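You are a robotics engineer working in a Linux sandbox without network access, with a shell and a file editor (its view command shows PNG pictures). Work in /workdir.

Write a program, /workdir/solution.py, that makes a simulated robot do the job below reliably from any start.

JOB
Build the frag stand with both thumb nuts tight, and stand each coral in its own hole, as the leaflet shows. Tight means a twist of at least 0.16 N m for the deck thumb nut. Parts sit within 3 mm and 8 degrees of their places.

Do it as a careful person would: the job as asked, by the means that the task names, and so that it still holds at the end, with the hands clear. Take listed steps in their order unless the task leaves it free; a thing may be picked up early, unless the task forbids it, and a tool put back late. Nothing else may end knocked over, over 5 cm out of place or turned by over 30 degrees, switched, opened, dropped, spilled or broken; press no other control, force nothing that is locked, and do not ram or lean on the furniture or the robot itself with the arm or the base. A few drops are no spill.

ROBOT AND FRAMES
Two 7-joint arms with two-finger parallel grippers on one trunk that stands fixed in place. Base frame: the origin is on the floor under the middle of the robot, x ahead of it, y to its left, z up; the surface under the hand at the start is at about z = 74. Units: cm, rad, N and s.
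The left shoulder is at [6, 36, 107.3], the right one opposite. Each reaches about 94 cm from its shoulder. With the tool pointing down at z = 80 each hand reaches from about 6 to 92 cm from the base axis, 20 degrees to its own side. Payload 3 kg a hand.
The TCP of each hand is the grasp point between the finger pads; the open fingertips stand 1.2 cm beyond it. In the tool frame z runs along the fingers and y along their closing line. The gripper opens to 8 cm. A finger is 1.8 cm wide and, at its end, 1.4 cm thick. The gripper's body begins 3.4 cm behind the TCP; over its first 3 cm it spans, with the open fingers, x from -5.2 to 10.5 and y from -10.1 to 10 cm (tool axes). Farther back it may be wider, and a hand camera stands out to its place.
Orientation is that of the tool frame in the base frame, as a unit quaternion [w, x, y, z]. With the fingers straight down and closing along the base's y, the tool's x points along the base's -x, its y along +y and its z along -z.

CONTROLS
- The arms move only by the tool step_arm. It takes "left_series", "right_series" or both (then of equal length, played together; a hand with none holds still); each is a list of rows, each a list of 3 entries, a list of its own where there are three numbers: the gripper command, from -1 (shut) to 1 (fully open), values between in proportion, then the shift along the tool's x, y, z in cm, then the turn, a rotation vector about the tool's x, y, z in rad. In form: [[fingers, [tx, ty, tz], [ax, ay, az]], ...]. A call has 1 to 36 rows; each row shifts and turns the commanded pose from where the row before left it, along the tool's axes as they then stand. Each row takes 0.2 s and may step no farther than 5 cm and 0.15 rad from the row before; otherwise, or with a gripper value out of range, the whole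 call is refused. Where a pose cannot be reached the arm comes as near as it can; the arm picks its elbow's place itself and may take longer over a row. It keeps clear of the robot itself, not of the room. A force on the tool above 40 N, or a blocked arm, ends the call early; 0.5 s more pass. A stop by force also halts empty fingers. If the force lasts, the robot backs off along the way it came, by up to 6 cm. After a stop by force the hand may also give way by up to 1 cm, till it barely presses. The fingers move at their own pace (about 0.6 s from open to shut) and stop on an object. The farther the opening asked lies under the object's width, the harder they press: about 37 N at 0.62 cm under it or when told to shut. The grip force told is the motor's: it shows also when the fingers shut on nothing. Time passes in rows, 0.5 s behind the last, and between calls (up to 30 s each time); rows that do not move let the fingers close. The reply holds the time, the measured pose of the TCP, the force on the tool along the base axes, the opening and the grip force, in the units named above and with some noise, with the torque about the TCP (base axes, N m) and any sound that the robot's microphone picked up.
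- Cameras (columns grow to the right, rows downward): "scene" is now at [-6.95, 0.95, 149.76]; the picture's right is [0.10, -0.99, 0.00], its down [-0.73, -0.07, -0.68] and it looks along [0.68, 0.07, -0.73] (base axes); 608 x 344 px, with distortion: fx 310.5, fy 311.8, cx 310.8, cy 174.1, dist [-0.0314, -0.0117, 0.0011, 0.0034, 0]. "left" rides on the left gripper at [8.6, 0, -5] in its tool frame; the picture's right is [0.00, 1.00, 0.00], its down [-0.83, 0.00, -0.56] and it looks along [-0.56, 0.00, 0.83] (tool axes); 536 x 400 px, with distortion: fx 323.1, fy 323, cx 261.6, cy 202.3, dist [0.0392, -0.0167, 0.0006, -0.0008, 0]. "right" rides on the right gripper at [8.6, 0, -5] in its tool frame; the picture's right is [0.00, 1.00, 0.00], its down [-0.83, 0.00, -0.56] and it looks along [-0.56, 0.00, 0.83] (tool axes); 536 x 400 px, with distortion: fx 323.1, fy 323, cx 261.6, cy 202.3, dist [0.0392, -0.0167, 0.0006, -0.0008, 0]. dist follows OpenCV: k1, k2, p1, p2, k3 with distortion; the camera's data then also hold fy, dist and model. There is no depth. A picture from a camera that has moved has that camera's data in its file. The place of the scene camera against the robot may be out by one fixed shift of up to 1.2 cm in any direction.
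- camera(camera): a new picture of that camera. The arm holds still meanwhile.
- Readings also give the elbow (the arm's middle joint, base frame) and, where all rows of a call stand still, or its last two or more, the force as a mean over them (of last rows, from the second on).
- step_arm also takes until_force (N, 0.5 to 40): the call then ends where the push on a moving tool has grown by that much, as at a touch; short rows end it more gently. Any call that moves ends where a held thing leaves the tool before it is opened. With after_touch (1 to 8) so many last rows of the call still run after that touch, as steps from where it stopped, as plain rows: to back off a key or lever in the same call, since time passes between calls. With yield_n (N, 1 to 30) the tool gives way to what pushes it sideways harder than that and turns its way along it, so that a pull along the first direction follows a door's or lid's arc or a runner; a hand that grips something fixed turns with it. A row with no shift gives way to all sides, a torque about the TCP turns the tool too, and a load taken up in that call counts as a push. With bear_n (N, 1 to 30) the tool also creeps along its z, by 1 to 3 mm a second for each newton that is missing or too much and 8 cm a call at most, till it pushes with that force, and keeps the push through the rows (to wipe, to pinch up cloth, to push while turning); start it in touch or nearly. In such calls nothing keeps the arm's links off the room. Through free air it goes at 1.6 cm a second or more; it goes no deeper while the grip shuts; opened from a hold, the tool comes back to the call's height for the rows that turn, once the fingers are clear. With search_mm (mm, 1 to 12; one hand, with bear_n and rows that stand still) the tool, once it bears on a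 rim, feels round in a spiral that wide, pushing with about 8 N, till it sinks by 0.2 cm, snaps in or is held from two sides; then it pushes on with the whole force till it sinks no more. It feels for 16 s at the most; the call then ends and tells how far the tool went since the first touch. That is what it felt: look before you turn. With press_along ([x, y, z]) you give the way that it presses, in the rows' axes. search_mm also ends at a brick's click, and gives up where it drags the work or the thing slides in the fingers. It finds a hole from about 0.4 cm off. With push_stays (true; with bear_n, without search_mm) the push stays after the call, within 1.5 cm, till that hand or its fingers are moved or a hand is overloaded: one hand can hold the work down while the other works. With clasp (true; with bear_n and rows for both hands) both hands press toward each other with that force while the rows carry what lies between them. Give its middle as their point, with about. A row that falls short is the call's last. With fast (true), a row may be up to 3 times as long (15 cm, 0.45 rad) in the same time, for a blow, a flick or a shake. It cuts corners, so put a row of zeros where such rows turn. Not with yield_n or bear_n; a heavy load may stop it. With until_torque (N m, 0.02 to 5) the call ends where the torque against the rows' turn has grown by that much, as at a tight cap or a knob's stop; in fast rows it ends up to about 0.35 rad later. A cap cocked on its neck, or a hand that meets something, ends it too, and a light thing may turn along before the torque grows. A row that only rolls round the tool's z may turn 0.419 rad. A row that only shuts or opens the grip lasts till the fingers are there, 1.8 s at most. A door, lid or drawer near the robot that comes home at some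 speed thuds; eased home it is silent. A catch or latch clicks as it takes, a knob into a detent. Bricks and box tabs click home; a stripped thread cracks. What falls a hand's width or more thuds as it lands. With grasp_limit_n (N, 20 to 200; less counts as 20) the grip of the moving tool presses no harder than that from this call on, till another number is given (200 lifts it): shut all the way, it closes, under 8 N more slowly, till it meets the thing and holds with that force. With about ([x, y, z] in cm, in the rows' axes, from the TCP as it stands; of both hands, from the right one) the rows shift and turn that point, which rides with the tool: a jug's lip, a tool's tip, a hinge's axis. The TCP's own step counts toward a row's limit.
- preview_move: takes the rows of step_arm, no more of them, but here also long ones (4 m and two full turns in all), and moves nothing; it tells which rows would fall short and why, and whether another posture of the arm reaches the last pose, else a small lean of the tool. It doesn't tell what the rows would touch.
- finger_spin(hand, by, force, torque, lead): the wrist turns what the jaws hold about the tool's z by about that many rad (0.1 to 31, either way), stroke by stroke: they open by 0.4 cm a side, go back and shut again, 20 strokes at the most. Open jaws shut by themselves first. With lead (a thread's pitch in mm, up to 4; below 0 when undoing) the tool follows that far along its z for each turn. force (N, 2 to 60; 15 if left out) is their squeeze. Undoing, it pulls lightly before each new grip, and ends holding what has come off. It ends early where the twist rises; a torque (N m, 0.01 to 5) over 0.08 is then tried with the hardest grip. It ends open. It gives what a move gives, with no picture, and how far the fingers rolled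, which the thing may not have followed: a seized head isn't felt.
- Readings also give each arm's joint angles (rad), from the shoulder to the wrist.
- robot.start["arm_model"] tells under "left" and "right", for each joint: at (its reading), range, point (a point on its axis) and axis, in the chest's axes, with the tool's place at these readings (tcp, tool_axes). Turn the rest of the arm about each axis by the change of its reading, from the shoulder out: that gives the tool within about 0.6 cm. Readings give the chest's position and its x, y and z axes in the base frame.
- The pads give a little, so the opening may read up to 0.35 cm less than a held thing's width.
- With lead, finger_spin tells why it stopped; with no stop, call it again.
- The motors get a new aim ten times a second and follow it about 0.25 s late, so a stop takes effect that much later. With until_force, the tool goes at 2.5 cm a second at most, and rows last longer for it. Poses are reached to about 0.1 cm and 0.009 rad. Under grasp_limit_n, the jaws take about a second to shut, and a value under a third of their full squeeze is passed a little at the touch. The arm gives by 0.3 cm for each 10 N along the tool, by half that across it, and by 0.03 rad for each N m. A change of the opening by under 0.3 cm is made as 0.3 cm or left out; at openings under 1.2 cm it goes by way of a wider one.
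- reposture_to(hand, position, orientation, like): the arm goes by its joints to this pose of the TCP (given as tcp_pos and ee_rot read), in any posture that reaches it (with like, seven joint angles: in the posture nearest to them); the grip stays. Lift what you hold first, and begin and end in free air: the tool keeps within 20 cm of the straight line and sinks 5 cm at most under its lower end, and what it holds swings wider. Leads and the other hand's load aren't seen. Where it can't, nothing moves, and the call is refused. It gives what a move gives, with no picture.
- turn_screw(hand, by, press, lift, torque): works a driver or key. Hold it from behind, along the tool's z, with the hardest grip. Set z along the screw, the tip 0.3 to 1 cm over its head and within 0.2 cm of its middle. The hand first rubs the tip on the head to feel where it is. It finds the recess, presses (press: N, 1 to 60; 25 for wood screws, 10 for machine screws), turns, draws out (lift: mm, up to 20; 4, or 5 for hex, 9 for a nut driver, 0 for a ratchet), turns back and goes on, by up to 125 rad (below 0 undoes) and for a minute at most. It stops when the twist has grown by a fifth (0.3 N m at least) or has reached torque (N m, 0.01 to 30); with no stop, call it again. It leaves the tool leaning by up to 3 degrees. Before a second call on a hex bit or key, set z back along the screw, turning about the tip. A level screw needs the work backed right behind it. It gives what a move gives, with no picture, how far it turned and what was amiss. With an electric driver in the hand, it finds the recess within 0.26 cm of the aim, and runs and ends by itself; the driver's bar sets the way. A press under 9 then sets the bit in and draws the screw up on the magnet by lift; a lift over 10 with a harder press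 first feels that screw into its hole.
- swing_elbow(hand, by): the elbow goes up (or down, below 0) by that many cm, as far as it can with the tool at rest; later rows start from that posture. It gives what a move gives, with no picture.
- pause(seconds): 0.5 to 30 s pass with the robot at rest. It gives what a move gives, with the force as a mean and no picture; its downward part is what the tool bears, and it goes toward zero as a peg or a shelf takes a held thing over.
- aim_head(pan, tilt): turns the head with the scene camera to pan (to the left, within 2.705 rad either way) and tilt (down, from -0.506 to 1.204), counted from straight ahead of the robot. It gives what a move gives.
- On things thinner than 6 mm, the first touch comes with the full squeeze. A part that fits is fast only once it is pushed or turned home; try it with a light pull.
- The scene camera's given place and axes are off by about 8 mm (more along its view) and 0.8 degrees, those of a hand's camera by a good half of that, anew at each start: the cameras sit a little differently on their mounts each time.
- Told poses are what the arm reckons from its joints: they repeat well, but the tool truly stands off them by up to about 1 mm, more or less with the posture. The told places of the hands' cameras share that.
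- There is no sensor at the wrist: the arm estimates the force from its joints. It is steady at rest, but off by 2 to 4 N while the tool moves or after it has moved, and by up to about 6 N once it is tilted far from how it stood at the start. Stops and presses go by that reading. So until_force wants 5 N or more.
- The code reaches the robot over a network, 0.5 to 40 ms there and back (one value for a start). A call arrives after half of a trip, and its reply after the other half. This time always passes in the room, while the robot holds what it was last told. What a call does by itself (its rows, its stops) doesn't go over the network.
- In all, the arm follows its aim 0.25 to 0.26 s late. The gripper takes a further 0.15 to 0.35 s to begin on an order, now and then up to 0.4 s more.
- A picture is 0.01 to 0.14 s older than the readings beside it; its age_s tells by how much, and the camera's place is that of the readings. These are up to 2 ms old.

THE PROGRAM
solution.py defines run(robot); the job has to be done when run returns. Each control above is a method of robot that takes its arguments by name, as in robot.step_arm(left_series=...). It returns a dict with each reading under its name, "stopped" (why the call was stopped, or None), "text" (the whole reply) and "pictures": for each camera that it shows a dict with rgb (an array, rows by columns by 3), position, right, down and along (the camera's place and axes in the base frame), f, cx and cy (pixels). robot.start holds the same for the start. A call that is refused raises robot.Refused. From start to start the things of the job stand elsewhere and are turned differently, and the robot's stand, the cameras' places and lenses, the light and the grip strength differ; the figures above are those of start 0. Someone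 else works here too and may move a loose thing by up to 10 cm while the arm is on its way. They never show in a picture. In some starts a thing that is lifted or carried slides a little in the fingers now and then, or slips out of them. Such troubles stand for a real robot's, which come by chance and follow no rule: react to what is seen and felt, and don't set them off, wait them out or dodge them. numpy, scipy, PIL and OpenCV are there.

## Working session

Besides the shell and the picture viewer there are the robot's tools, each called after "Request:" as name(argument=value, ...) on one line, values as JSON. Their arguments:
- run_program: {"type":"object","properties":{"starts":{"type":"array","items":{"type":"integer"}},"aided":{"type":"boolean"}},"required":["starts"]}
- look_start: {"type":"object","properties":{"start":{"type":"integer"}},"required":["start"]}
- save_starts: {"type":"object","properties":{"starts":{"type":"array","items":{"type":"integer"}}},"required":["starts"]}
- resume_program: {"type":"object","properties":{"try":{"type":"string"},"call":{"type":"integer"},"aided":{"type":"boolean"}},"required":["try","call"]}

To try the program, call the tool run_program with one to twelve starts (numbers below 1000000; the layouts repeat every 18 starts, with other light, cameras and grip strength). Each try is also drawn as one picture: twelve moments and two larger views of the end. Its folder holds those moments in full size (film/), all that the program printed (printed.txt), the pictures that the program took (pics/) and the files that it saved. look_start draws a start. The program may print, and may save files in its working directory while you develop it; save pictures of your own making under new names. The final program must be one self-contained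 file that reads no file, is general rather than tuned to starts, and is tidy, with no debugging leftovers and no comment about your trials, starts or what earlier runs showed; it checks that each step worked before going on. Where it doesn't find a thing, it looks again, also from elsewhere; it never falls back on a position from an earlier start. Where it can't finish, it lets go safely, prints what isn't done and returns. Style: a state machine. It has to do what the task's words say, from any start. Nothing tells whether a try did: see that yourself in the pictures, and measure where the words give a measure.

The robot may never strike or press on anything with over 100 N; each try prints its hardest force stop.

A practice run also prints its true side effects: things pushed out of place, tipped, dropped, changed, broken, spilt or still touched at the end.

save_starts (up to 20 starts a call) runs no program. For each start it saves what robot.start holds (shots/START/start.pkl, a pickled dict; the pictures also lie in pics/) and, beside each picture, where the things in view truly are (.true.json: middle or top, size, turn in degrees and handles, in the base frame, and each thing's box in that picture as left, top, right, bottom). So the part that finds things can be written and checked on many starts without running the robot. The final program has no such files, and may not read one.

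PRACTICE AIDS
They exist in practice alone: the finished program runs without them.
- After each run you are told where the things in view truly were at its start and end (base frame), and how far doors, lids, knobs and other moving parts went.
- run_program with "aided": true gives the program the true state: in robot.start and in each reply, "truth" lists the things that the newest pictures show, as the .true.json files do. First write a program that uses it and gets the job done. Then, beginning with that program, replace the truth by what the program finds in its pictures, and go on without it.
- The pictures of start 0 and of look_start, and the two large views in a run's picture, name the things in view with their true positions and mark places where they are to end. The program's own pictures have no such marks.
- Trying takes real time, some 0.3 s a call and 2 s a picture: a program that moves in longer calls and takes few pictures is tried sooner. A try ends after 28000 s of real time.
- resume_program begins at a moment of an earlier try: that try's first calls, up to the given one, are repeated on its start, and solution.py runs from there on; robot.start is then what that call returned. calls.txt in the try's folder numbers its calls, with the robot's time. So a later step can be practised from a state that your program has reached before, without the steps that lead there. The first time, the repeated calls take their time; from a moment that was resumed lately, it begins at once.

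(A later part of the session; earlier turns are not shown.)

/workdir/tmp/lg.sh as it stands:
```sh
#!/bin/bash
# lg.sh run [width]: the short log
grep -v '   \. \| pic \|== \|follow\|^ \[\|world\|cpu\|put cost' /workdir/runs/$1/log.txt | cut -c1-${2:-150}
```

Request:
run_program(starts=[112,126,127,128,129,131,132,133], aided=true)

```text
start 112: the program ran to its end; ended at 1064 s after 724 calls; force stops 0; side effects: none; picture: runs/034_start112/film.png
truly, at the start (base frame, cm): frag stand base middle [68.7, -2.8, 78.3], turned -86.0 degrees; upper deck middle [51.1, -5.4, 76.2], turned -88.0 degrees; deck spacer middle [48.3, 33.3, 76.0], turned -106.0 degrees; deck spacer middle [56.8, -33.4, 76.0], turned 77.0 degrees; purple branch coral middle [57.2, -38.2, 77.3], turned 76.0 degrees; green branch coral middle [86.0, -39.3, 77.3], turned 135.0 degrees; pink branch coral middle [54.8, 27.2, 77.3], turned -95.0 degrees; blue branch coral middle [74.4, -21.0, 77.3], turned -63.0 degrees; yellow branch coral middle [80.7, -10.6, 77.3], turned 41.0 degrees; red dome coral middle [79.8, 26.3, 76.2], turned -135.0 degrees; green polyp coral middle [86.8, -26.5, 76.1], turned 120.0 degrees; teal dome coral middle [75.7, 34.0, 76.2], turned -47.0 degrees; orange polyp coral middle [57.6, 12.1, 76.1], turned 51.0 degrees; yellow dome coral middle [55.2, -24.4, 76.2], turned 75.0 degrees; purple polyp coral middle [81.4, 12.2, 76.1], turned 141.0 degrees; deck thumb nut middle [62.4, 38.9, 74.8], turned -60.0 degrees
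truly, at the end (base frame, cm): frag stand base middle [68.2, -3.5, 78.3], turned -87.0 degrees; upper deck middle [71.5, -3.5, 81.4], turned -88.0 degrees; deck spacer middle [70.9, 10.0, 79.0], turned -97.0 degrees; deck spacer middle [72.1, -16.9, 79.0], turned 97.0 degrees; purple branch coral middle [71.2, 5.6, 83.5], turned 139.0 degrees; green branch coral middle [71.3, 1.0, 83.5], turned -166.0 degrees; pink branch coral middle [71.4, -3.5, 83.5], turned -156.0 degrees; blue branch coral middle [72.7, -20.3, 75.4], turned -76.0 degrees; yellow branch coral middle [80.7, -10.6, 77.3], turned 41.0 degrees; red dome coral middle [79.8, 26.3, 76.2], turned -135.0 degrees; green polyp coral middle [86.8, -26.5, 76.1], turned 120.0 degrees; teal dome coral middle [75.7, 34.0, 76.2], turned -47.0 degrees; orange polyp coral middle [57.6, 12.1, 76.1], turned 51.0 degrees; yellow dome coral middle [55.2, -24.4, 76.2], turned 75.0 degrees; purple polyp coral middle [81.4, 12.2, 76.1], turned 141.0 degrees; deck thumb nut middle [70.9, 10.1, 82.6], turned -95.0 degrees
take: the black spacer is not where it was
lift: the right arm did not get there: chaos: the held thing left the tool
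lift: the left arm did not get there: chaos: the held thing left the tool
carry: the left arm did not get there: chaos: the held thing left the tool
carry: the right arm did not get there: chaos: the held thing left the tool
choose: the blue branch coral cannot be found or got at
Not done: blue branch coral, yellow branch coral, red dome coral, green polyp coral, teal dome coral, orange polyp coral, yellow dome coral, purple polyp coral.

start 126: the program ran to its end; ended at 1215 s after 935 calls; force stops 0; side effects: none; picture: runs/034_start126/film.png
truly, at the start (base frame, cm): frag stand base middle [68.7, 6.7, 78.3], turned -66.0 degrees; upper deck middle [51.5, 2.1, 76.2], turned -87.0 degrees; deck spacer middle [55.2, 42.7, 76.0], turned -155.0 degrees; deck spacer middle [46.5, -1.0, 76.0], turned 99.0 degrees; purple branch coral middle [83.6, -20.1, 77.3], turned -142.0 degrees; green branch coral middle [64.2, -14.4, 77.3], turned 150.0 degrees; pink branch coral middle [78.8, 31.0, 77.3], turned -120.0 degrees; blue branch coral middle [58.5, -37.1, 77.3], turned -151.0 degrees; yellow branch coral middle [51.4, -16.9, 77.3], turned -61.0 degrees; red dome coral middle [52.1, 22.2, 76.2], turned -117.0 degrees; green polyp coral middle [72.8, -13.3, 76.1], turned -105.0 degrees; teal dome coral middle [48.2, 28.0, 76.2], turned 102.0 degrees; orange polyp coral middle [53.8, 28.0, 76.1], turned -169.0 degrees; yellow dome coral middle [50.9, -22.4, 76.2], turned 19.0 degrees; purple polyp coral middle [81.1, 39.4, 76.1], turned -93.0 degrees; deck thumb nut middle [78.4, 44.8, 74.8], turned 36.0 degrees
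truly, at the end (base frame, cm): frag stand base middle [68.6, 6.6, 78.3], turned -66.0 degrees; upper deck middle [71.6, 7.9, 81.4], turned -67.0 degrees; deck spacer middle [66.2, 20.4, 79.0], turned 175.0 degrees; deck spacer middle [77.0, -4.4, 79.0], turned 77.0 degrees; purple branch coral middle [67.9, 16.4, 83.5], turned -163.0 degrees; green branch coral middle [69.7, 12.2, 83.5], turned 160.0 degrees; pink branch coral middle [71.5, 8.0, 83.5], turned -8.0 degrees; blue branch coral middle [73.3, 3.7, 83.5], turned -120.0 degrees; yellow branch coral middle [75.3, -0.5, 83.5], turned -8.0 degrees; red dome coral middle [60.4, 16.1, 77.6], turned -137.0 degrees; green polyp coral middle [62.2, 11.8, 77.5], turned -27.0 degrees; teal dome coral middle [64.2, 7.3, 77.6], turned -178.0 degrees; orange polyp coral middle [66.1, 3.0, 77.5], turned -150.0 degrees; yellow dome coral middle [68.1, -1.5, 77.6], turned 17.0 degrees; purple polyp coral middle [69.9, -5.9, 77.5], turned -113.0 degrees; deck thumb nut middle [66.2, 20.3, 82.6], turned -10.0 degrees
carry: the left arm did not get there: chaos: the held thing left the tool
lift: the right arm did not get there: chaos: the held thing left the tool
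carry: the right arm did not get there: chaos: the held thing left the tool
lift: the right arm did not get there: chaos: the held thing left the tool
carry: the right arm did not get there: chaos: the held thing left the tool
The stand is built and every coral stands in its hole.

start 127: the program ran to its end; ended at 1047 s after 731 calls; force stops 0; side effects: none; picture: runs/034_start127/film.png
truly, at the start (base frame, cm): frag stand base middle [55.3, -9.8, 78.3], turned -74.0 degrees; upper deck middle [41.1, -12.0, 76.2], turned -80.0 degrees; deck spacer middle [70.9, 3.3, 76.0], turned 119.0 degrees; deck spacer middle [48.1, -38.3, 76.0], turned -4.0 degrees; purple branch coral middle [44.1, -45.9, 77.3], turned -97.0 degrees; green branch coral middle [71.8, -33.6, 77.3], turned -129.0 degrees; pink branch coral middle [41.6, 13.0, 77.3], turned -8.0 degrees; blue branch coral middle [51.3, -46.0, 77.3], turned 84.0 degrees; yellow branch coral middle [42.3, -36.4, 77.3], turned -83.0 degrees; red dome coral middle [39.0, 7.4, 76.2], turned 31.0 degrees; green polyp coral middle [69.8, -23.0, 76.1], turned 97.0 degrees; teal dome coral middle [39.5, 24.4, 76.2], turned 23.0 degrees; orange polyp coral middle [68.7, 10.3, 76.1], turned 81.0 degrees; yellow dome coral middle [57.0, -45.1, 76.2], turned 72.0 degrees; purple polyp coral middle [50.8, 34.2, 76.1], turned 163.0 degrees; deck thumb nut middle [62.4, 9.8, 74.8], turned 1.0 degrees
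truly, at the end (base frame, cm): frag stand base middle [55.1, -10.0, 78.3], turned -74.0 degrees; upper deck middle [58.3, -9.1, 81.4], turned -74.0 degrees; deck spacer middle [54.6, 3.9, 79.0], turned 120.0 degrees; deck spacer middle [61.9, -22.1, 79.0], turned -3.0 degrees; purple branch coral middle [55.9, -0.3, 83.5], turned -87.0 degrees; green branch coral middle [57.1, -4.7, 83.5], turned -178.0 degrees; pink branch coral middle [58.3, -9.2, 83.5], turned -84.0 degrees; blue branch coral middle [59.6, -13.6, 83.5], turned 154.0 degrees; yellow branch coral middle [60.8, -18.0, 83.5], turned -113.0 degrees; green polyp coral middle [69.8, -23.0, 76.1], turned 97.0 degrees; teal dome coral middle [39.5, 24.4, 76.2], turned 23.0 degrees; orange polyp coral middle [68.7, 10.3, 76.1], turned 81.0 degrees; yellow dome coral middle [57.0, -45.1, 76.2], turned 72.0 degrees; purple polyp coral middle [50.8, 34.2, 76.1], turned 163.0 degrees; deck thumb nut middle [54.6, 3.9, 82.6], turned 32.0 degrees; deck thumb nut middle [62.0, -22.1, 82.6], turned 169.0 degrees
lift: the left arm did not get there: chaos: the held thing left the tool
lift: the left arm did not get there: stopped in row 2 (left hand): the held thing left the tool; the commanded pose is now the measured one
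carry: the right arm did not get there: chaos: the held thing left the tool
choose: the red dome coral cannot be found or got at
Not done: red dome coral, green polyp coral, teal dome coral, orange polyp coral, yellow dome coral, purple polyp coral.

start 128: the program ran to its end; ended at 1214 s after 933 calls; force stops 1, the hardest at 40 N; side effects: none; picture: runs/034_start128/film.png
truly, at the start (base frame, cm): frag stand base middle [69.0, -5.6, 78.3], turned -96.0 degrees; upper deck middle [53.9, -5.9, 76.2], turned -97.0 degrees; deck spacer middle [60.3, -1.8, 76.0], turned -13.0 degrees; deck spacer middle [57.7, -23.2, 76.0], turned -38.0 degrees; purple branch coral middle [80.6, -7.6, 77.3], turned 36.0 degrees; pink branch coral middle [83.3, -0.1, 77.3], turned -109.0 degrees; blue branch coral middle [51.5, -47.4, 77.3], turned 46.0 degrees; yellow branch coral middle [65.4, -26.4, 77.3], turned -80.0 degrees; red dome coral middle [57.9, 16.6, 76.2], turned 157.0 degrees; green polyp coral middle [46.1, -33.3, 76.1], turned 10.0 degrees; teal dome coral middle [83.9, 13.1, 76.2], turned -117.0 degrees; orange polyp coral middle [65.9, 32.1, 76.1], turned 90.0 degrees; yellow dome coral middle [78.3, -23.5, 76.2], turned -87.0 degrees; purple polyp coral middle [48.7, -1.5, 76.1], turned 89.0 degrees; deck thumb nut middle [59.7, 27.1, 74.8], turned 136.0 degrees; deck thumb nut middle [79.7, -46.0, 74.8], turned 178.0 degrees
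truly, at the end (base frame, cm): frag stand base middle [68.8, -6.9, 78.3], turned -96.0 degrees; upper deck middle [72.2, -7.3, 81.4], turned -96.0 degrees; deck spacer middle [73.5, 6.2, 79.0], turned -8.0 degrees; deck spacer middle [70.6, -20.7, 79.0], turned -49.0 degrees; purple branch coral middle [73.2, 1.9, 83.5], turned 68.0 degrees; green branch coral middle [72.5, -2.7, 83.5], turned -143.0 degrees; pink branch coral middle [72.1, -7.2, 83.5], turned -128.0 degrees; blue branch coral middle [71.7, -11.7, 83.5], turned 28.0 degrees; yellow branch coral middle [71.2, -16.4, 83.5], turned -49.0 degrees; red dome coral middle [66.4, 5.5, 77.6], turned 168.0 degrees; green polyp coral middle [65.9, 0.7, 77.5], turned 30.0 degrees; teal dome coral middle [65.3, -4.0, 77.6], turned -85.0 degrees; orange polyp coral middle [64.8, -8.8, 77.5], turned 51.0 degrees; yellow dome coral middle [64.3, -13.7, 77.6], turned -156.0 degrees; purple polyp coral middle [63.9, -18.4, 77.5], turned 109.0 degrees; deck thumb nut middle [73.5, 6.2, 82.6], turned 98.0 degrees
lift: the right arm did not get there: chaos: the held thing left the tool
lift: the left arm did not get there: chaos: the held thing left the tool
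lift: the left arm did not get there: chaos: the held thing left the tool
lift: the right hand did not come up freely: chaos: the held thing left the tool
lift: the right arm did not get there: chaos: the held thing left the tool
The stand is built and every coral stands in its hole.

start 129: the program ran to its end; ended at 669 s after 462 calls; force stops 0; side effects: none; picture: runs/034_start129/film.png
truly, at the start (base frame, cm): frag stand base middle [60.3, 2.9, 78.3], turned -88.0 degrees; upper deck middle [49.9, 4.5, 76.2], turned -88.0 degrees; deck spacer middle [79.4, 21.2, 76.0], turned 97.0 degrees; deck spacer middle [44.0, 1.9, 76.0], turned 140.0 degrees; purple branch coral middle [48.9, -21.5, 77.3], turned 136.0 degrees; green branch coral middle [71.3, -6.9, 77.3], turned 33.0 degrees; pink branch coral middle [66.0, 42.0, 77.3], turned -143.0 degrees; blue branch coral middle [78.3, -1.3, 77.3], turned -112.0 degrees; yellow branch coral middle [79.2, -25.7, 77.3], turned 42.0 degrees; red dome coral middle [50.8, 27.3, 76.2], turned 179.0 degrees; green polyp coral middle [79.6, -7.7, 76.1], turned -48.0 degrees; teal dome coral middle [70.8, 5.9, 76.2], turned -67.0 degrees; orange polyp coral middle [43.6, 18.0, 76.1], turned -7.0 degrees; yellow dome coral middle [58.4, -32.9, 76.2], turned -81.0 degrees; purple polyp coral middle [86.7, 36.2, 76.1], turned 21.0 degrees; deck thumb nut middle [51.4, 33.8, 74.8], turned 118.0 degrees
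truly, at the end (base frame, cm): frag stand base middle [60.3, 2.9, 78.3], turned -89.0 degrees; upper deck middle [63.6, 2.9, 81.4], turned -88.0 degrees; deck spacer middle [63.3, 16.4, 79.0], turned 85.0 degrees; deck spacer middle [63.8, -10.5, 79.0], turned 140.0 degrees; purple branch coral middle [50.6, 4.9, 76.2], turned 180.0 degrees; green branch coral middle [71.3, -6.9, 77.3], turned 33.0 degrees; pink branch coral middle [66.0, 42.0, 77.3], turned -143.0 degrees; blue branch coral middle [78.3, -1.3, 77.3], turned -112.0 degrees; yellow branch coral middle [79.2, -25.7, 77.3], turned 42.0 degrees; red dome coral middle [50.8, 27.3, 76.2], turned 179.0 degrees; green polyp coral middle [79.6, -7.7, 76.1], turned -48.0 degrees; teal dome coral middle [70.8, 5.9, 76.2], turned -67.0 degrees; orange polyp coral middle [43.6, 18.0, 76.1], turned -7.0 degrees; purple polyp coral middle [86.7, 36.2, 76.1], turned 21.0 degrees; deck thumb nut middle [63.2, 16.4, 82.6], turned 79.0 degrees; deck thumb nut middle [63.9, -10.5, 82.6], turned 2.0 degrees
carry: the right arm did not get there: chaos: the held thing left the tool
pass_on: the right arm did not get there: out of reach
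recover: the right arm did not get there: out of reach
recover: the right arm did not get there: out of reach
recover: the right arm did not get there: out of reach
recover: the right arm did not get there: out of reach
recover: the right arm did not get there: out of reach
recover: the right arm did not get there: out of reach
recover: the right arm did not get there: out of reach
recover: the right arm did not get there: out of reach
recover: the right arm did not get there: out of reach
recover: the right arm did not get there: out of reach
recover: the right arm did not get there: out of reach
recover: the right arm did not get there: out of reach
recover: the right arm did not get there: out of reach
recover: the right arm did not get there: out of reach
recover: the right arm did not get there: out of reach
recover: the right arm did not get there: out of reach
recover: the right arm did not get there: out of reach
recover: the right arm did not get there: out of reach
recover: the right arm did not get there: out of reach
recover: the right arm did not get there: out of reach
recover: the right arm did not get there: out of reach
recover: the right arm did not get there: out of reach
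recover: the right arm did not get there: out of reach
recover: the right arm did not get there: out of reach
recover: the right arm did not get there: out of reach
recover: the right arm did not get there: out of reach
recover: the right arm did not get there: out of reach
recover: the right arm did not get there: out of reach
finish: the right arm did not get there: out of reach
finish: the right arm did not get there: out of reach
finish: the right arm did not get there: out of reach
Not done: purple branch coral, green branch coral, pink branch coral, blue branch coral, yellow branch coral, red dome coral, green polyp coral, teal dome coral, orange polyp coral, yellow dome coral, purple polyp coral.

start 131: the program ran to its end; ended at 1310 s after 980 calls; force stops 0; side effects: none; picture: runs/034_start131/film.png
truly, at the start (base frame, cm): frag stand base middle [53.6, 3.0, 78.3], turned -88.0 degrees; upper deck middle [41.1, -5.1, 76.2], turned -86.0 degrees; deck spacer middle [43.2, 28.6, 76.0], turned 126.0 degrees; deck spacer middle [69.0, -3.8, 76.0], turned -179.0 degrees; purple branch coral middle [59.2, -36.2, 77.3], turned 127.0 degrees; green branch coral middle [69.0, -23.7, 77.3], turned 101.0 degrees; pink branch coral middle [68.2, 37.3, 77.3], turned -150.0 degrees; blue branch coral middle [66.1, -16.4, 77.3], turned 131.0 degrees; yellow branch coral middle [42.1, -29.7, 77.3], turned -133.0 degrees; red dome coral middle [65.8, 1.5, 76.2], turned 175.0 degrees; green polyp coral middle [71.1, -40.4, 76.1], turned -15.0 degrees; teal dome coral middle [70.0, 10.5, 76.2], turned -55.0 degrees; orange polyp coral middle [40.6, 23.0, 76.1], turned 99.0 degrees; yellow dome coral middle [71.5, -10.9, 76.2], turned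 -173.0 degrees; purple polyp coral middle [45.4, 38.3, 76.1], turned -80.0 degrees; deck thumb nut middle [74.3, 29.2, 74.8], turned -58.0 degrees
truly, at the end (base frame, cm): frag stand base middle [53.4, 3.0, 78.3], turned -89.0 degrees; upper deck middle [56.8, 3.0, 81.4], turned -89.0 degrees; deck spacer middle [56.3, 16.5, 79.0], turned 114.0 degrees; deck spacer middle [57.0, -10.5, 79.0], turned 170.0 degrees; purple branch coral middle [56.6, 12.2, 83.5], turned 166.0 degrees; green branch coral middle [56.7, 7.6, 83.5], turned 24.0 degrees; pink branch coral middle [56.8, 3.0, 83.5], turned -150.0 degrees; blue branch coral middle [56.8, -1.7, 83.5], turned -168.0 degrees; yellow branch coral middle [57.0, -6.3, 83.5], turned -94.0 degrees; red dome coral middle [49.4, 15.0, 77.6], turned -14.0 degrees; green polyp coral middle [49.5, 10.2, 77.5], turned -130.0 degrees; teal dome coral middle [49.6, 5.4, 77.6], turned -19.0 degrees; orange polyp coral middle [49.7, 0.6, 77.5], turned 78.0 degrees; yellow dome coral middle [49.8, -4.4, 77.6], turned -174.0 degrees; purple polyp coral middle [50.0, -9.2, 77.5], turned -68.0 degrees; deck thumb nut middle [56.4, 16.5, 82.6], turned -95.0 degrees
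lift: the right arm did not get there: chaos: the held thing left the tool
carry: the right arm did not get there: chaos: the held thing left the tool
carry: the left arm did not get there: chaos: the held thing left the tool
lift: the left arm did not get there: chaos: the held thing left the tool
lift: the right arm did not get there: chaos: the held thing left the tool
carry: the right arm did not get there: stopped in row 9 (right hand): the held thing left the tool; the commanded pose is now the measured one
The stand is built and every coral stands in its hole.

start 132: the program ran to its end; ended at 1336 s after 983 calls; force stops 0; side effects: none; picture: runs/034_start132/film.png
truly, at the start (base frame, cm): frag stand base middle [67.4, -4.1, 78.3], turned -94.0 degrees; upper deck middle [50.4, 2.0, 76.2], turned -90.0 degrees; deck spacer middle [58.1, 3.6, 76.0], turned 56.0 degrees; deck spacer middle [58.2, -42.5, 76.0], turned 75.0 degrees; purple branch coral middle [53.3, -32.4, 77.3], turned 91.0 degrees; green branch coral middle [79.0, -12.2, 77.3], turned -127.0 degrees; pink branch coral middle [81.0, 8.7, 77.3], turned -107.0 degrees; blue branch coral middle [53.4, -22.7, 77.3], turned 99.0 degrees; yellow branch coral middle [65.0, -22.2, 77.3], turned 89.0 degrees; red dome coral middle [80.4, 17.4, 76.2], turned -115.0 degrees; green polyp coral middle [78.4, -22.3, 76.1], turned -75.0 degrees; teal dome coral middle [84.2, 23.1, 76.2], turned -83.0 degrees; orange polyp coral middle [63.7, 34.6, 76.1], turned -125.0 degrees; yellow dome coral middle [80.1, -32.4, 76.2], turned 125.0 degrees; purple polyp coral middle [73.4, 13.9, 76.1], turned -81.0 degrees; deck thumb nut middle [54.3, 30.4, 74.8], turned -118.0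 degrees
truly, at the end (base frame, cm): frag stand base middle [66.5, -3.3, 78.3], turned -94.0 degrees; upper deck middle [69.7, -3.5, 81.4], turned -94.0 degrees; deck spacer middle [68.9, -16.9, 79.0], turned 107.0 degrees; purple branch coral middle [70.4, 5.7, 83.5], turned 72.0 degrees; green branch coral middle [70.0, 1.0, 83.5], turned 173.0 degrees; pink branch coral middle [69.6, -3.6, 83.5], turned -86.0 degrees; blue branch coral middle [69.4, -7.9, 83.5], turned 97.0 degrees; yellow branch coral middle [69.1, -12.6, 83.5], turned 108.0 degrees; red dome coral middle [63.4, 8.9, 77.6], turned -67.0 degrees; green polyp coral middle [63.2, 4.1, 77.5], turned -76.0 degrees; teal dome coral middle [62.9, -0.7, 77.6], turned -33.0 degrees; orange polyp coral middle [62.5, -5.4, 77.5], turned -165.0 degrees; yellow dome coral middle [62.3, -10.3, 77.6], turned 146.0 degrees; purple polyp coral middle [62.0, -15.1, 77.5], turned 39.0 degrees; deck thumb nut middle [70.6, 10.0, 82.6], turned -168.0 degrees; deck thumb nut middle [68.9, -17.0, 82.6], turned -55.0 degrees
lift: the right hand did not come up freely: chaos: the held thing left the tool
lift: the left hand did not come up freely: chaos: the held thing left the tool
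lift: the right arm did not get there: chaos: the held thing left the tool
carry: the right arm did not get there: chaos: the held thing left the tool
carry: the left arm did not get there: chaos: the held thing left the tool
lift: the left hand does not hold the red dome coral as it should
The stand is built and every coral stands in its hole.

start 133: the program ran to its end; ended at 990 s after 690 calls; force stops 0; side effects: none; picture: runs/034_start133/film.png
truly, at the start (base frame, cm): frag stand base middle [66.4, -15.5, 78.3], turned -94.0 degrees; upper deck middle [50.6, -18.8, 76.2], turned -96.0 degrees; deck spacer middle [47.2, 15.6, 76.0], turned -48.0 degrees; deck spacer middle [58.4, -59.0, 76.0], turned -5.0 degrees; purple branch coral middle [49.5, -41.3, 77.3], turned 81.0 degrees; green branch coral middle [50.3, -55.4, 77.3], turned 50.0 degrees; pink branch coral middle [53.7, 2.0, 77.3], turned 112.0 degrees; blue branch coral middle [74.6, -31.0, 77.3], turned 79.0 degrees; yellow branch coral middle [54.3, -49.2, 77.3], turned -7.0 degrees; red dome coral middle [65.3, 3.3, 76.2], turned 2.0 degrees; green polyp coral middle [67.9, -51.6, 76.1], turned 74.0 degrees; teal dome coral middle [54.2, 14.2, 76.2], turned -130.0 degrees; orange polyp coral middle [51.5, 23.9, 76.1], turned -72.0 degrees; yellow dome coral middle [76.5, -47.5, 76.2], turned -54.0 degrees; purple polyp coral middle [81.6, -2.5, 76.1], turned 67.0 degrees; deck thumb nut middle [65.9, 25.0, 74.8], turned -37.0 degrees
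truly, at the end (base frame, cm): frag stand base middle [66.3, -15.5, 78.3], turned -94.0 degrees; upper deck middle [69.7, -15.7, 81.4], turned -94.0 degrees; deck spacer middle [70.6, -2.2, 79.0], turned -58.0 degrees; deck spacer middle [68.7, -29.2, 79.0], turned 23.0 degrees; purple branch coral middle [70.3, -6.4, 83.5], turned 151.0 degrees; green branch coral middle [70.0, -11.0, 83.5], turned 133.0 degrees; pink branch coral middle [69.6, -15.7, 83.5], turned 122.0 degrees; blue branch coral middle [69.4, -20.2, 83.5], turned 59.0 degrees; yellow branch coral middle [69.1, -24.8, 83.5], turned 18.0 degrees; red dome coral middle [68.9, 2.1, 75.5], turned 114.0 degrees; green polyp coral middle [67.9, -51.6, 76.1], turned 74.0 degrees; teal dome coral middle [54.2, 14.2, 76.2], turned -130.0 degrees; orange polyp coral middle [51.5, 23.9, 76.1], turned -72.0 degrees; yellow dome coral middle [76.5, -47.5, 76.2], turned -54.0 degrees; purple polyp coral middle [81.6, -2.5, 76.1], turned 67.0 degrees; deck thumb nut middle [70.6, -2.3, 82.6], turned -89.0 degrees
lift: the right arm did not get there: chaos: the held thing left the tool
lift: the right arm did not get there: chaos: the held thing left the tool
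carry: the right arm did not get there: chaos: the held thing left the tool
lift: the left arm did not get there: chaos: the held thing left the tool
lift: the right hand did not come up freely: chaos: the held thing left the tool
choose: the red dome coral cannot be found or got at
Not done: red dome coral, green polyp coral, teal dome coral, orange polyp coral, yellow dome coral, purple polyp coral.
```

```bash
cd /workdir && for r in 112 127 133; do echo "=== $r"; tmp/lg.sh 034_start$r 170 | tail -22; done; echo; tmp/lg.sh 034_start129 170 | grep -n "" | sed -n '30,62p'
```

```text
=== 112
 822.9 c574    height 0.08 -> let_go
 826.3 c578    placed score 0.88 err [ 0.13  0.1  -0.  ] tilt 0/0 yaw 140.0
 826.3 c578    plan green branch coral right lean -10 cost 0.6 open 4.45 at [ 86.07 -39.41  74.  ] tilt 0 home
 833.9 c584    sight ok score 0.89 err [ 0.25 -0.04  0.  ] tilt 0/0 yaw 135.0
 836.4 c587    sight ok score 0.88 err [ 0.01 -0.08  0.  ] tilt 0/0 yaw 135.0
 848.2 c597    load share 0.59 moved [ 0.01 -0.01 -0.02] [-0.  0.] toolerr [-0.02 -0.09 -0.06] tilt 0/0
 850.3 c599    load share 0.61 moved [ 0.01  0.01 -0.  ] [-0. -0.] toolerr [ 0.08 -0.03 -0.01] tilt 0/0
 855.4 c602    height 0.53 -> let_go
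 858.9 c606    placed score 0.86 err [-0.01 -0.13  0.  ] tilt 0/0 yaw -165.0
 858.9 c606    plan pink branch coral left lean 0 cost 0.3 open 4.45 at [54.93 27.25 74.  ] tilt 0 home
 866.0 c612    sight ok score 0.89 err [0.06 0.02 0.  ] tilt 0/0 yaw -95.0
 868.5 c615    sight ok score 0.89 err [0.18 0.01 0.  ] tilt 0/0 yaw -95.0
 879.1 c623    load share 0.54 moved [-0.02 -0.02 -0.01] [0.01 0.  ] toolerr [-0.14  0.01 -0.08] tilt 0/0
 881.1 c625    load share 0.61 moved [-0.    0.02 -0.01] [ 0. -0.] toolerr [-0.1   0.13 -0.08] tilt 0/0
 903.1 c628    height -0.00 -> let_go
 907.0 c632    placed score 0.88 err [0.19 0.24 0.  ] tilt 0/0 yaw -156.0
 907.0 c632    plan blue branch coral right lean 10 cost 0.8 open 4.45 at [ 74.33 -21.01  74.  ] tilt 0 home
 921.3 c644    sight ok score 0.89 err [-0.15 -0.08  0.  ] tilt 0/0 yaw -63.0
 924.0 c647    sight ok score 0.89 err [-0.14 -0.08  0.  ] tilt 0/0 yaw -63.0
 930.4 c653 ## CHAOS drop blue branch coral carry 1 9
 933.3 c655 !! TROUBLE carry the right arm did not get there: chaos: the held thing left the tool score 0.89 share 0.76 hshare 0.61
 960.3 c686    plan NUDGE blue branch coral right [ 62.17 -20.82  75.82] [ 68.17 -20.82  75.82]
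=== 127
 729.8 c507    load share 0.62 moved [-0.02  0.01 -0.01] [ 0. -0.] toolerr [-0.09  0.02 -0.08] tilt 0/0
 752.7 c512    height 0.01 -> let_go
 756.9 c516    placed score 0.89 err [0.02 0.05 0.  ] tilt 0/0 yaw -84.0
 756.9 c516    plan blue branch coral right lean 0 cost 0.3 open 4.45 at [ 51.27 -46.13  74.  ] tilt 0 home
 762.9 c522    sight ok score 0.86 err [ 0.04 -0.06  0.  ] tilt 0/0 yaw 84.0
 765.5 c525    sight ok score 0.85 err [ 0.03 -0.06  0.  ] tilt 0/0 yaw 84.0
 775.1 c534    load share 0.55 moved [-0.03 -0.06 -0.03] [0.01 0.  ] toolerr [ 0.02 -0.08 -0.04] tilt 1/0
 777.1 c536    load share 0.59 moved [ 0.02  0.04 -0.01] [ 0. -0.] toolerr [ 0.06 -0.1  -0.08] tilt 0/1
 782.5 c539    height 0.05 -> let_go
 785.8 c543    placed score 0.9 err [-0.07 -0.02  0.  ] tilt 0/0 yaw 154.0
 785.8 c543    plan yellow branch coral right lean 0 cost 0.1 open 4.45 at [ 42.26 -36.42  74.  ] tilt 0 home
 789.0 c547    sight ok score 0.88 err [-0.01  0.07  0.  ] tilt 0/0 yaw -83.0
 791.7 c550    sight ok score 0.88 err [-0.01  0.1   0.  ] tilt 0/0 yaw -83.0
 798.8 c556 ## CHAOS drop yellow branch coral carry 1 6
 801.1 c558 !! TROUBLE carry the right arm did not get there: chaos: the held thing left the tool score 0.88 share 0.77 hshare 0.59
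 893.0 c630    plan yellow branch coral right lean 10 cost 0.5 open 4.45 at [ 48.46 -30.48  74.  ] tilt 0 home
 913.9 c636    sight ok score 0.89 err [0.03 0.03 0.  ] tilt 0/0 yaw -74.0
 916.4 c639    sight ok score 0.9 err [0.03 0.05 0.  ] tilt 0/0 yaw -74.0
 926.6 c648    load share 0.51 moved [-0.03 -0.06 -0.01] [0.01 0.  ] toolerr [-0.03  0.03 -0.01] tilt 0/0
 928.6 c650    load share 0.57 moved [-0.01  0.01 -0.06] [ 0. -0.] toolerr [-0.05 -0.04 -0.05] tilt 0/1
 935.4 c655    height 0.06 -> let_go
 938.9 c659    placed score 0.87 err [-0.03 -0.03  0.  ] tilt 0/0 yaw -113.0
=== 133
 787.5 c556    load share 0.58 moved [ 0.01 -0.03 -0.03] [ 0. -0.] toolerr [-0.12 -0.04  0.  ] tilt 0/1
 792.8 c559    height 0.04 -> let_go
 796.4 c563    placed score 0.9 err [0.08 0.04 0.  ] tilt 0/0 yaw 122.0
 796.4 c563    plan blue branch coral right lean 10 cost 0.6 open 4.45 at [ 74.66 -30.92  74.  ] tilt 0 home
 801.5 c567    sight ok score 0.89 err [-0.08 -0.06  0.  ] tilt 0/0 yaw 79.0
 804.1 c570    sight ok score 0.9 err [-0.07 -0.04  0.  ] tilt 0/0 yaw 79.0
 812.4 c578    load share 0.58 moved [-0.05 -0.04  0.01] [ 0.01 -0.  ] toolerr [-0.03 -0.05 -0.08] tilt 0/0
 814.5 c580    load share 0.62 moved [-0.04 -0.01  0.  ] [ 0. -0.] toolerr [-0.12 -0.07 -0.08] tilt 0/1
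 819.1 c582    height -0.03 -> let_go
 822.7 c586    placed score 0.89 err [-0.15 -0.14 -0.  ] tilt 0/0 yaw 59.0
 822.7 c586    plan yellow branch coral right lean 0 cost 0.1 open 4.45 at [ 54.23 -49.23  74.  ] tilt 0 home
 825.3 c590    sight ok score 0.86 err [-0.14 -0.05  0.  ] tilt 0/0 yaw -7.0
 827.9 c593    sight ok score 0.87 err [-0.14 -0.07  0.  ] tilt 0/0 yaw -7.0
 831.8 c596 ## CHAOS drop yellow branch coral lift 4 5
 834.9 c598 !! TROUBLE lift the right hand did not come up freely: chaos: the held thing left the tool score 0.87 share 0.8 hshare 0.62
 878.8 c634    plan yellow branch coral right lean 10 cost 0.4 open 4.45 at [55.22 -0.33 74.  ] tilt 0 home
 893.9 c640    sight ok score 0.86 err [ 0.01 -0.05  0.  ] tilt 0/0 yaw 48.0
 896.5 c643    sight ok score 0.87 err [ 0.01 -0.05  0.  ] tilt 0/0 yaw 48.0
 907.1 c652    load share 0.63 moved [-0.03 -0.03  0.  ] [0. 0.] toolerr [-0.05 -0.09  0.02] tilt 0/0
 909.1 c654    load share 0.64 moved [-0.03 -0.02  0.03] [ 0. -0.] toolerr [-0.09 -0.06 -0.01] tilt 0/0
 913.8 c656    height -0.05 -> let_go
 917.2 c660    placed score 0.89 err [-0.18 -0.13  0.  ] tilt 0/0 yaw 18.0

30: 324.1 c212    placed score 0.97 err [0.07 0.04 0.6 ] tilt 0/0 yaw 79.0
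31: 324.1 c212    plan blue nut right lean 0 cost 0.3 open 4.0 at [ 75.91 -36.94  74.  ] tilt 0 home
32: 332.2 c218    sight ok score 0.96 err [-0.07  0.05  0.05] tilt 0/0 yaw -45.0
33: 334.7 c221    sight ok score 0.97 err [-0.    0.02  0.05] tilt 0/0 yaw -45.0
34: 343.5 c230    load share 0.68 moved [-0.01  0.01  0.01] [-0.01  0.  ] toolerr [26.41 -5.45 -5.9 ] tilt 1/0
35: 345.6 c232    load share 0.67 moved [-0.01  0.03 -0.02] [-0.  0.] toolerr [26.41 -5.46 -3.12] tilt 1/0
36: 349.0 c234    height 0.02 -> run_down
37: 443.0 c269    nut ([63.2, 16.4, 82.6], 79.0, 0) base ([60.2, 2.9, 78.3], -88.0) 4.032 the twist at the wrist rose to the torqu
38: 452.1 c281    bears True turns 5.94
39: 454.5 c284    placed score 0.97 err [  0.59 -27.08   0.6 ] tilt 0/0 yaw 79.0
40: 454.5 c284    plan purple branch coral right lean 0 cost 0.0 open 4.45 at [ 48.96 -21.33  74.  ] tilt 0 home
41: 456.4 c288    sight ok score 0.9 err [0.11 0.09 0.  ] tilt 0/0 yaw 136.0
42: 459.1 c291    sight ok score 0.91 err [0.09 0.05 0.  ] tilt 0/0 yaw 136.0
43: 465.3 c297 ## CHAOS drop purple branch coral carry 0 9
44: 467.9 c299 !! TROUBLE carry the right arm did not get there: chaos: the held thing left the tool score 0.91 share 0.63 hshare 0.67
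45: 499.0 c330    plan purple branch coral right lean -110 cost 2.9 open 1.44 at [ 52.12 -12.6   76.24] tilt 106 MEET
46: 530.3 c342    sight ok score 0.92 err [-0.06  0.2  -0.06] tilt 103/100 yaw -161.0
47: 533.1 c345    sight ok score 0.92 err [-0.07  0.21 -0.01] tilt 103/100 yaw -161.0
48: 548.9 c358    load share 0.47 moved [ 0.07 -0.    0.07] [ 0. -0.] toolerr [-0.    0.03  0.08] tilt 55/51
49: 557.8 c365    PREVIEW right hand would fall short: row 2, 3, 4, 5, 6, 7, 8, 9, 10, 11, 12, 13, 15, 18 (row 2: joint 5, 6 at its end (1 is at the shoulder); short by 1.0 
50: 559.5 c366 !! TROUBLE pass_on the right arm did not get there: out of reach score 0.92 share 0.63 hshare 0.47
51: 562.5 c369 !! TROUBLE recover the right arm did not get there: out of reach score 0.92 share 0.63 hshare 0.47
52: 565.4 c372 !! TROUBLE recover the right arm did not get there: out of reach score 0.92 share 0.63 hshare 0.47
53: 568.3 c375 !! TROUBLE recover the right arm did not get there: out of reach score 0.92 share 0.63 hshare 0.47
54: 571.3 c378 !! TROUBLE recover the right arm did not get there: out of reach score 0.92 share 0.63 hshare 0.47
55: 574.2 c381 !! TROUBLE recover the right arm did not get there: out of reach score 0.92 share 0.63 hshare 0.47
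56: 577.1 c384 !! TROUBLE recover the right arm did not get there: out of reach score 0.92 share 0.63 hshare 0.47
57: 580.1 c387 !! TROUBLE recover the right arm did not get there: out of reach score 0.92 share 0.63 hshare 0.47
58: 583.0 c390 !! TROUBLE recover the right arm did not get there: out of reach score 0.92 share 0.63 hshare 0.47
59: 585.9 c393 !! TROUBLE recover the right arm did not get there: out of reach score 0.92 share 0.63 hshare 0.47
60: 588.9 c396 !! TROUBLE recover the right arm did not get there: out of reach score 0.92 share 0.63 hshare 0.47
61: 591.8 c399 !! TROUBLE recover the right arm did not get there: out of reach score 0.92 share 0.63 hshare 0.47
62: 594.7 c402 !! TROUBLE recover the right arm did not get there: out of reach score 0.92 share 0.63 hshare 0.47
```

```bash
cd /workdir && cat dev/load.py; cat tmp/show.py; cat tmp/t65.py; cat tmp/t59.py; ls runs/034_start112 runs/034_start112/film
```

```text
import sys,glob,pickle,types,time,numpy as np,cv2
np.set_printoptions(precision=2,suppress=True,linewidth=170)
src=''.join(open(f).read() for f in sorted(glob.glob('/workdir/dev/p[0-9]*.py')))
open('/workdir/dev/built.py','w').write(src)
sys.path.insert(0,'/workdir/dev')
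import built as S
from built import *
def q2R(q): return Rotation.from_quat([q[1],q[2],q[3],q[0]]).as_matrix()
FILES={int(f.split('start')[1].split('/')[0]):f for f in sorted(glob.glob('/workdir/runs/01[16]_*/data.pkl'))}
STARTS=[s for s in FILES if s>=54]+[48,49,50,51,53]
def survey(s,tags=('s',)):
    d=pickle.load(open(FILES[s],'rb'))
    mounts={h:np.zeros(6) for h in HANDS}; views=[]; truth={}
    for x in d:
        for t in x['truth']:
            k=t['name']
            if k in('deck spacer','deck thumb nut'):
                L=truth.setdefault(k,[])
                if not any(np.linalg.norm(np.subtract(o['centre'],t['centre']))<1 for o in L): L.append(t)
            else: truth[k]=t
        h=x['cam']
        if h=='scene' or (tags and x['tag'] not in tags): continue
        r=x['readings']
        v=View(x['pic'],h,mounts[h],np.array(r[h+'_tcp_pos']),q2R(r[h+'_ee_rot']),r[h+'_width']); v.tag=x['tag']
        v.correct(18); v.balance([],np.ones(3,np.float32)/255); views.append(v)
    return views,truth
def bgr(rgb): return np.clip(rgb[...,::-1]*255,0,255).astype(np.uint8).copy()
def sheet(ims,cols,out='/workdir/tmp/a.png',scale=1):
    H=max(i.shape[0] for i in ims); W=max(i.shape[1] for i in ims)
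    ims=[cv2.copyMakeBorder(i if i.ndim==3 else cv2.cvtColor(i,8),0,H-i.shape[0],0,W-i.shape[1],0) for i in ims]
    while len(ims)%cols: ims.append(np.zeros_like(ims[0]))
    im=np.vstack([np.hstack(ims[i:i+cols]) for i in range(0,len(ims),cols)])
    if scale!=1: im=cv2.resize(im,None,fx=scale,fy=scale,interpolation=cv2.INTER_AREA if scale<1 else cv2.INTER_CUBIC)
    cv2.imwrite(out,im)
def scene_of(s,tags=('s',)):
    views,truth=survey(s,tags)
    import os; c=f'/workdir/tmp/scene{s}.pkl'
    if os.path.exists(c):
        sc,m=pickle.load(open(c,'rb'))
        for v in views: v.mount[:]=m[v.hand]; v.correct()
    else:
        sv=[v for v in views if v.tag=='s']
        deck,racks=find_white_plates(sv,True); sc=Scenery(find_base(sv),deck,racks,None); sc.leaflet=find_leaflet(sv,sc.solids())
        pickle.dump((sc,{v.hand:v.mount for v in views}),open(c,'wb'))
    for v in views: v.correct(); v.balance(sc.solids(),v.gain)
    return views,truth,sc
KINDS={'red':['dome'],'orange':['polyp'],'yellow':['branch','dome'],'green':['branch','polyp'],'teal':['dome'],'blue':['branch','nut','nut'],'purple':['branch','polyp'],'pink':['branch'],'black':['spacer','spacer']}
def true_of(truth,colour,kind):
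    return truth['deck spacer'] if kind=='spacer' else truth['deck thumb nut'] if kind=='nut' else [truth[f'{colour} {kind} coral']]
def outline(v,b,im,k=1,off=(0,0),col=(0,0,255)):
    a1,a2=across(b.axis); R=ring(28)
    for z0,z1,r,*_ in SHAPES[b.kind]:
        P=np.concatenate([b.at(z)+r*(R[:,:1]*a1+R[:,1:2]*a2) for z in (z0,z1)])
        q=((v.project(P)-off+.5)*k-.5)
        cv2.polylines(im,[cv2.convexHull(np.round(q).astype(np.int32))],True,col,1)
def crop(v,p,bodies=(),cm=4.5,size=200):
    r=int(cm*323/np.linalg.norm(v.place-p)); c=v.project(p).round().astype(int)
    im=cv2.copyMakeBorder(bgr(v.rgb),900,900,900,900,0)[c[1]+900-r:c[1]+900+r,c[0]+900-r:c[0]+900+r]
    if im.size==0: return np.zeros((size,size,3),np.uint8)
    im=cv2.resize(im,(size,size),interpolation=cv2.INTER_CUBIC)
    for b in bodies: outline(v,b,im,size/(2*r),c-r)
    return im
def records(run):
    d=glob.glob(f'/workdir/runs/{run}')[0]; out=[]
    with open(d+'/views.pkl','rb') as f:
        while True:
            try: out.append(pickle.load(f))
            except EOFError: return out
def view_of(r,mount=None):
    pic=dict(r['cam'],rgb=cv2.imdecode(r['png'],1))
    v=View(pic,r['hand'],r['mount'].copy() if mount is None else mount,r['tcp'],r['tool'],r['width']); v.gain=r['gain']; return v
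def world_from(r):
    w=r['world']; P=lambda p:p and Plate(*p)
    sc=Scenery(P(w['base']),P(w['deck']),[P(k) for k in w['racks']],P(w['leaflet']),P(w['rest']))
    return World(sc,{PARTS[k]:Body(PARTS[k].kind,PARTS[k].colour,*b) for k,b in w['loose'].items()},{PARTS[k] for k in w['done']})
def full_view(r):
    v=view_of(r); w=world_from(r); things=[b.skin() for b in w.bodies()]
    if r['held'] and r['arm']==r['hand']:
        p=PARTS[r['part']]; g=Grip(*r['grip']); P=Pose(r['tcp'],r['tool'])
        things.append(P.carry(box_corners(*g.boxes(p)[0])) if p is DECK else g.body(p,P).skin())
    v.clear=v.free&~v.cover(things,4); return v,w
def tru(r,name,near=None):
    T=[t for t in (r['truth'] or []) if t['name']==name]
    return min(T,key=lambda t:0 if near is None else np.linalg.norm(near-t['centre'])) if T else None
import itertools
def surveys(run):
    R=records(run); out=[]
    for k,G in itertools.groupby(enumerate(R),lambda x:x[1]['state']):
        G=list(G)
        if k=='survey':
            G=G[:20 if G[0][0]==0 else 16]; nxt=R[min(G[-1][0]+1,len(R)-1)]
            mounts={h:next((r['mount'] for r in R[::-1] if r['hand']==h)).copy() for h in HANDS}
            truth={}
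            for _,r in G:
                for t in r['truth'] or []:
                    L=truth.setdefault(t['name'],[])
                    if not any(np.linalg.norm(np.subtract(o['centre'],t['centre']))<1 for o in L): L.append(t)
            out.append((G[0][0],[view_of(r,mounts[r['hand']]) for _,r in G],world_from(G[0][1]) if G[0][1]['world'] else None,truth))
    return out
# show.py run pics...   (picture numbers of the log); draws the errand's body
import sys; sys.path.insert(0,'/workdir/dev')
from load import *
R=records(sys.argv[1]); ims=[]
for n in sys.argv[2:]:
    m=n.endswith('m'); r=R[int(n.rstrip('m'))]; v=view_of(r); im=bgr(v.rgb)
    if r['part'] is not None and r['part']!=2:
        p=PARTS[r['part']]; b=Body(p.kind,p.colour,*r['body'])
        if m: im=bgr(colour_maps(v,p.colour)[...,:3])
        if r['held']: b=Body(p.kind,p.colour,r['grip'][0]@r['arms'][HANDS.index(r['arm'])][1].T+r['arms'][HANDS.index(r['arm'])][0],r['arms'][HANDS.index(r['arm'])][1]@r['grip'][1])
        if r['state']!='let_go': outline(v,b,im)
    cv2.putText(im,f"{n} {r['state']} {r['hand']}",(5,15),0,.5,(0,0,255)); ims.append(im)
sheet(ims,min(len(ims),3))
from t59 import *
import collections
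start=pickle.load(open('/workdir/shots/0/start.pkl','rb'))
rob=types.SimpleNamespace(start=dict(start,stopped=None)); arms=[Arm(rob,h) for h in HANDS]
R=records('033_start112'); W=world_from(R[-1]); p=PARTS[10]; b=W.loose[p]; print(b,W.way_out(b))
for G in (offering_grips(p.kind),shifting_grips(p.kind)):
    O=W.offers(arms,p,G); print(len(G),[(o.arm.hand,o.grip.lean,round(o.cost,1)) for o in O])
V=[view_of(r) for r in R[-16:]]; sheet([crop(v,b.middle,[b],cm=8,size=300) for v in nearest_views(V,b.middle,4)],4)
print([tru(r,'red dome coral') for r in R[-16:] if tru(r,'red dome coral')][:1])
t0=time.time(); e=W.next_errand(arms,collections.defaultdict(list),set(W.loose)); print(e.part,e.arm.hand,e.pick.pose.place,e.pick.pose.lean_and_yaw(),e.push.place,time.time()-t0)
from mkcases import *
NAME=lambda p:{'spacer':'deck spacer','nut':'deck thumb nut'}.get(p.kind,f'{p.colour} {p.kind} coral')
def report(name,W,truth,t0):
    bad=[]; worst=0
    for p,b in W.loose.items():
        T=truth.get(NAME(p),[]); T=T if isinstance(T,list) else [T]
        if not T: continue
        t=min(T,key=lambda t:np.linalg.norm(b.middle-t['centre'])); e=np.linalg.norm((b.middle-t['centre'])[:2])
        if p.kind=='nut' and len(T)<2 and e>15: continue
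        if e>.45 or abs(math.degrees(b.tilt)-t['tilt'])>12 and not(p.kind=='spacer' and abs(180-math.degrees(b.tilt)-t['tilt'])<12): bad.append((str(p),round(e,2),round(math.degrees(b.tilt)),t['tilt'],len(T)))
        elif p.kind=='spacer': worst=max(worst,e)
    print(name,'done',len(W.done),'missing',[str(p) for p in PARTS if not W.knows(p)],'bad',bad,'spacer err %.2f'%worst,'%.0fs'%(time.time()-t0),flush=True)
if __name__=='__main__':
  if sys.argv[1]=='init':
    for s in STARTS:
        views,truth,sc=scene_of(s); t0=time.time()
        report(s,find_world(views,sc,set(),[]),truth,t0)
  else:
    for pat in sys.argv[1:]:
      for name,views,sc,w,truth in cases(pat):
        if not w: continue
        t0=time.time(); W=find_world(views,sc,w.done,[]); report(name,W,truth,t0)
        pickle.dump((W.scenery,{PARTS.index(p):b for p,b in W.loose.items()},[PARTS.index(p) for p in W.done]),open(f'/workdir/tmp/sc/W{name}.pkl','wb'))
runs/034_start112:
calls.txt
film
film.png
log.txt
pics
printed.txt
solution.py
views.pkl

runs/034_start112/film:
00_0s.png
01_38s.png
02_80s.png
03_122s.png
04_162s.png
05_230s.png
06_285s.png
07_440s.png
08_562s.png
09_795s.png
10_929s.png
11_1064s.png
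```

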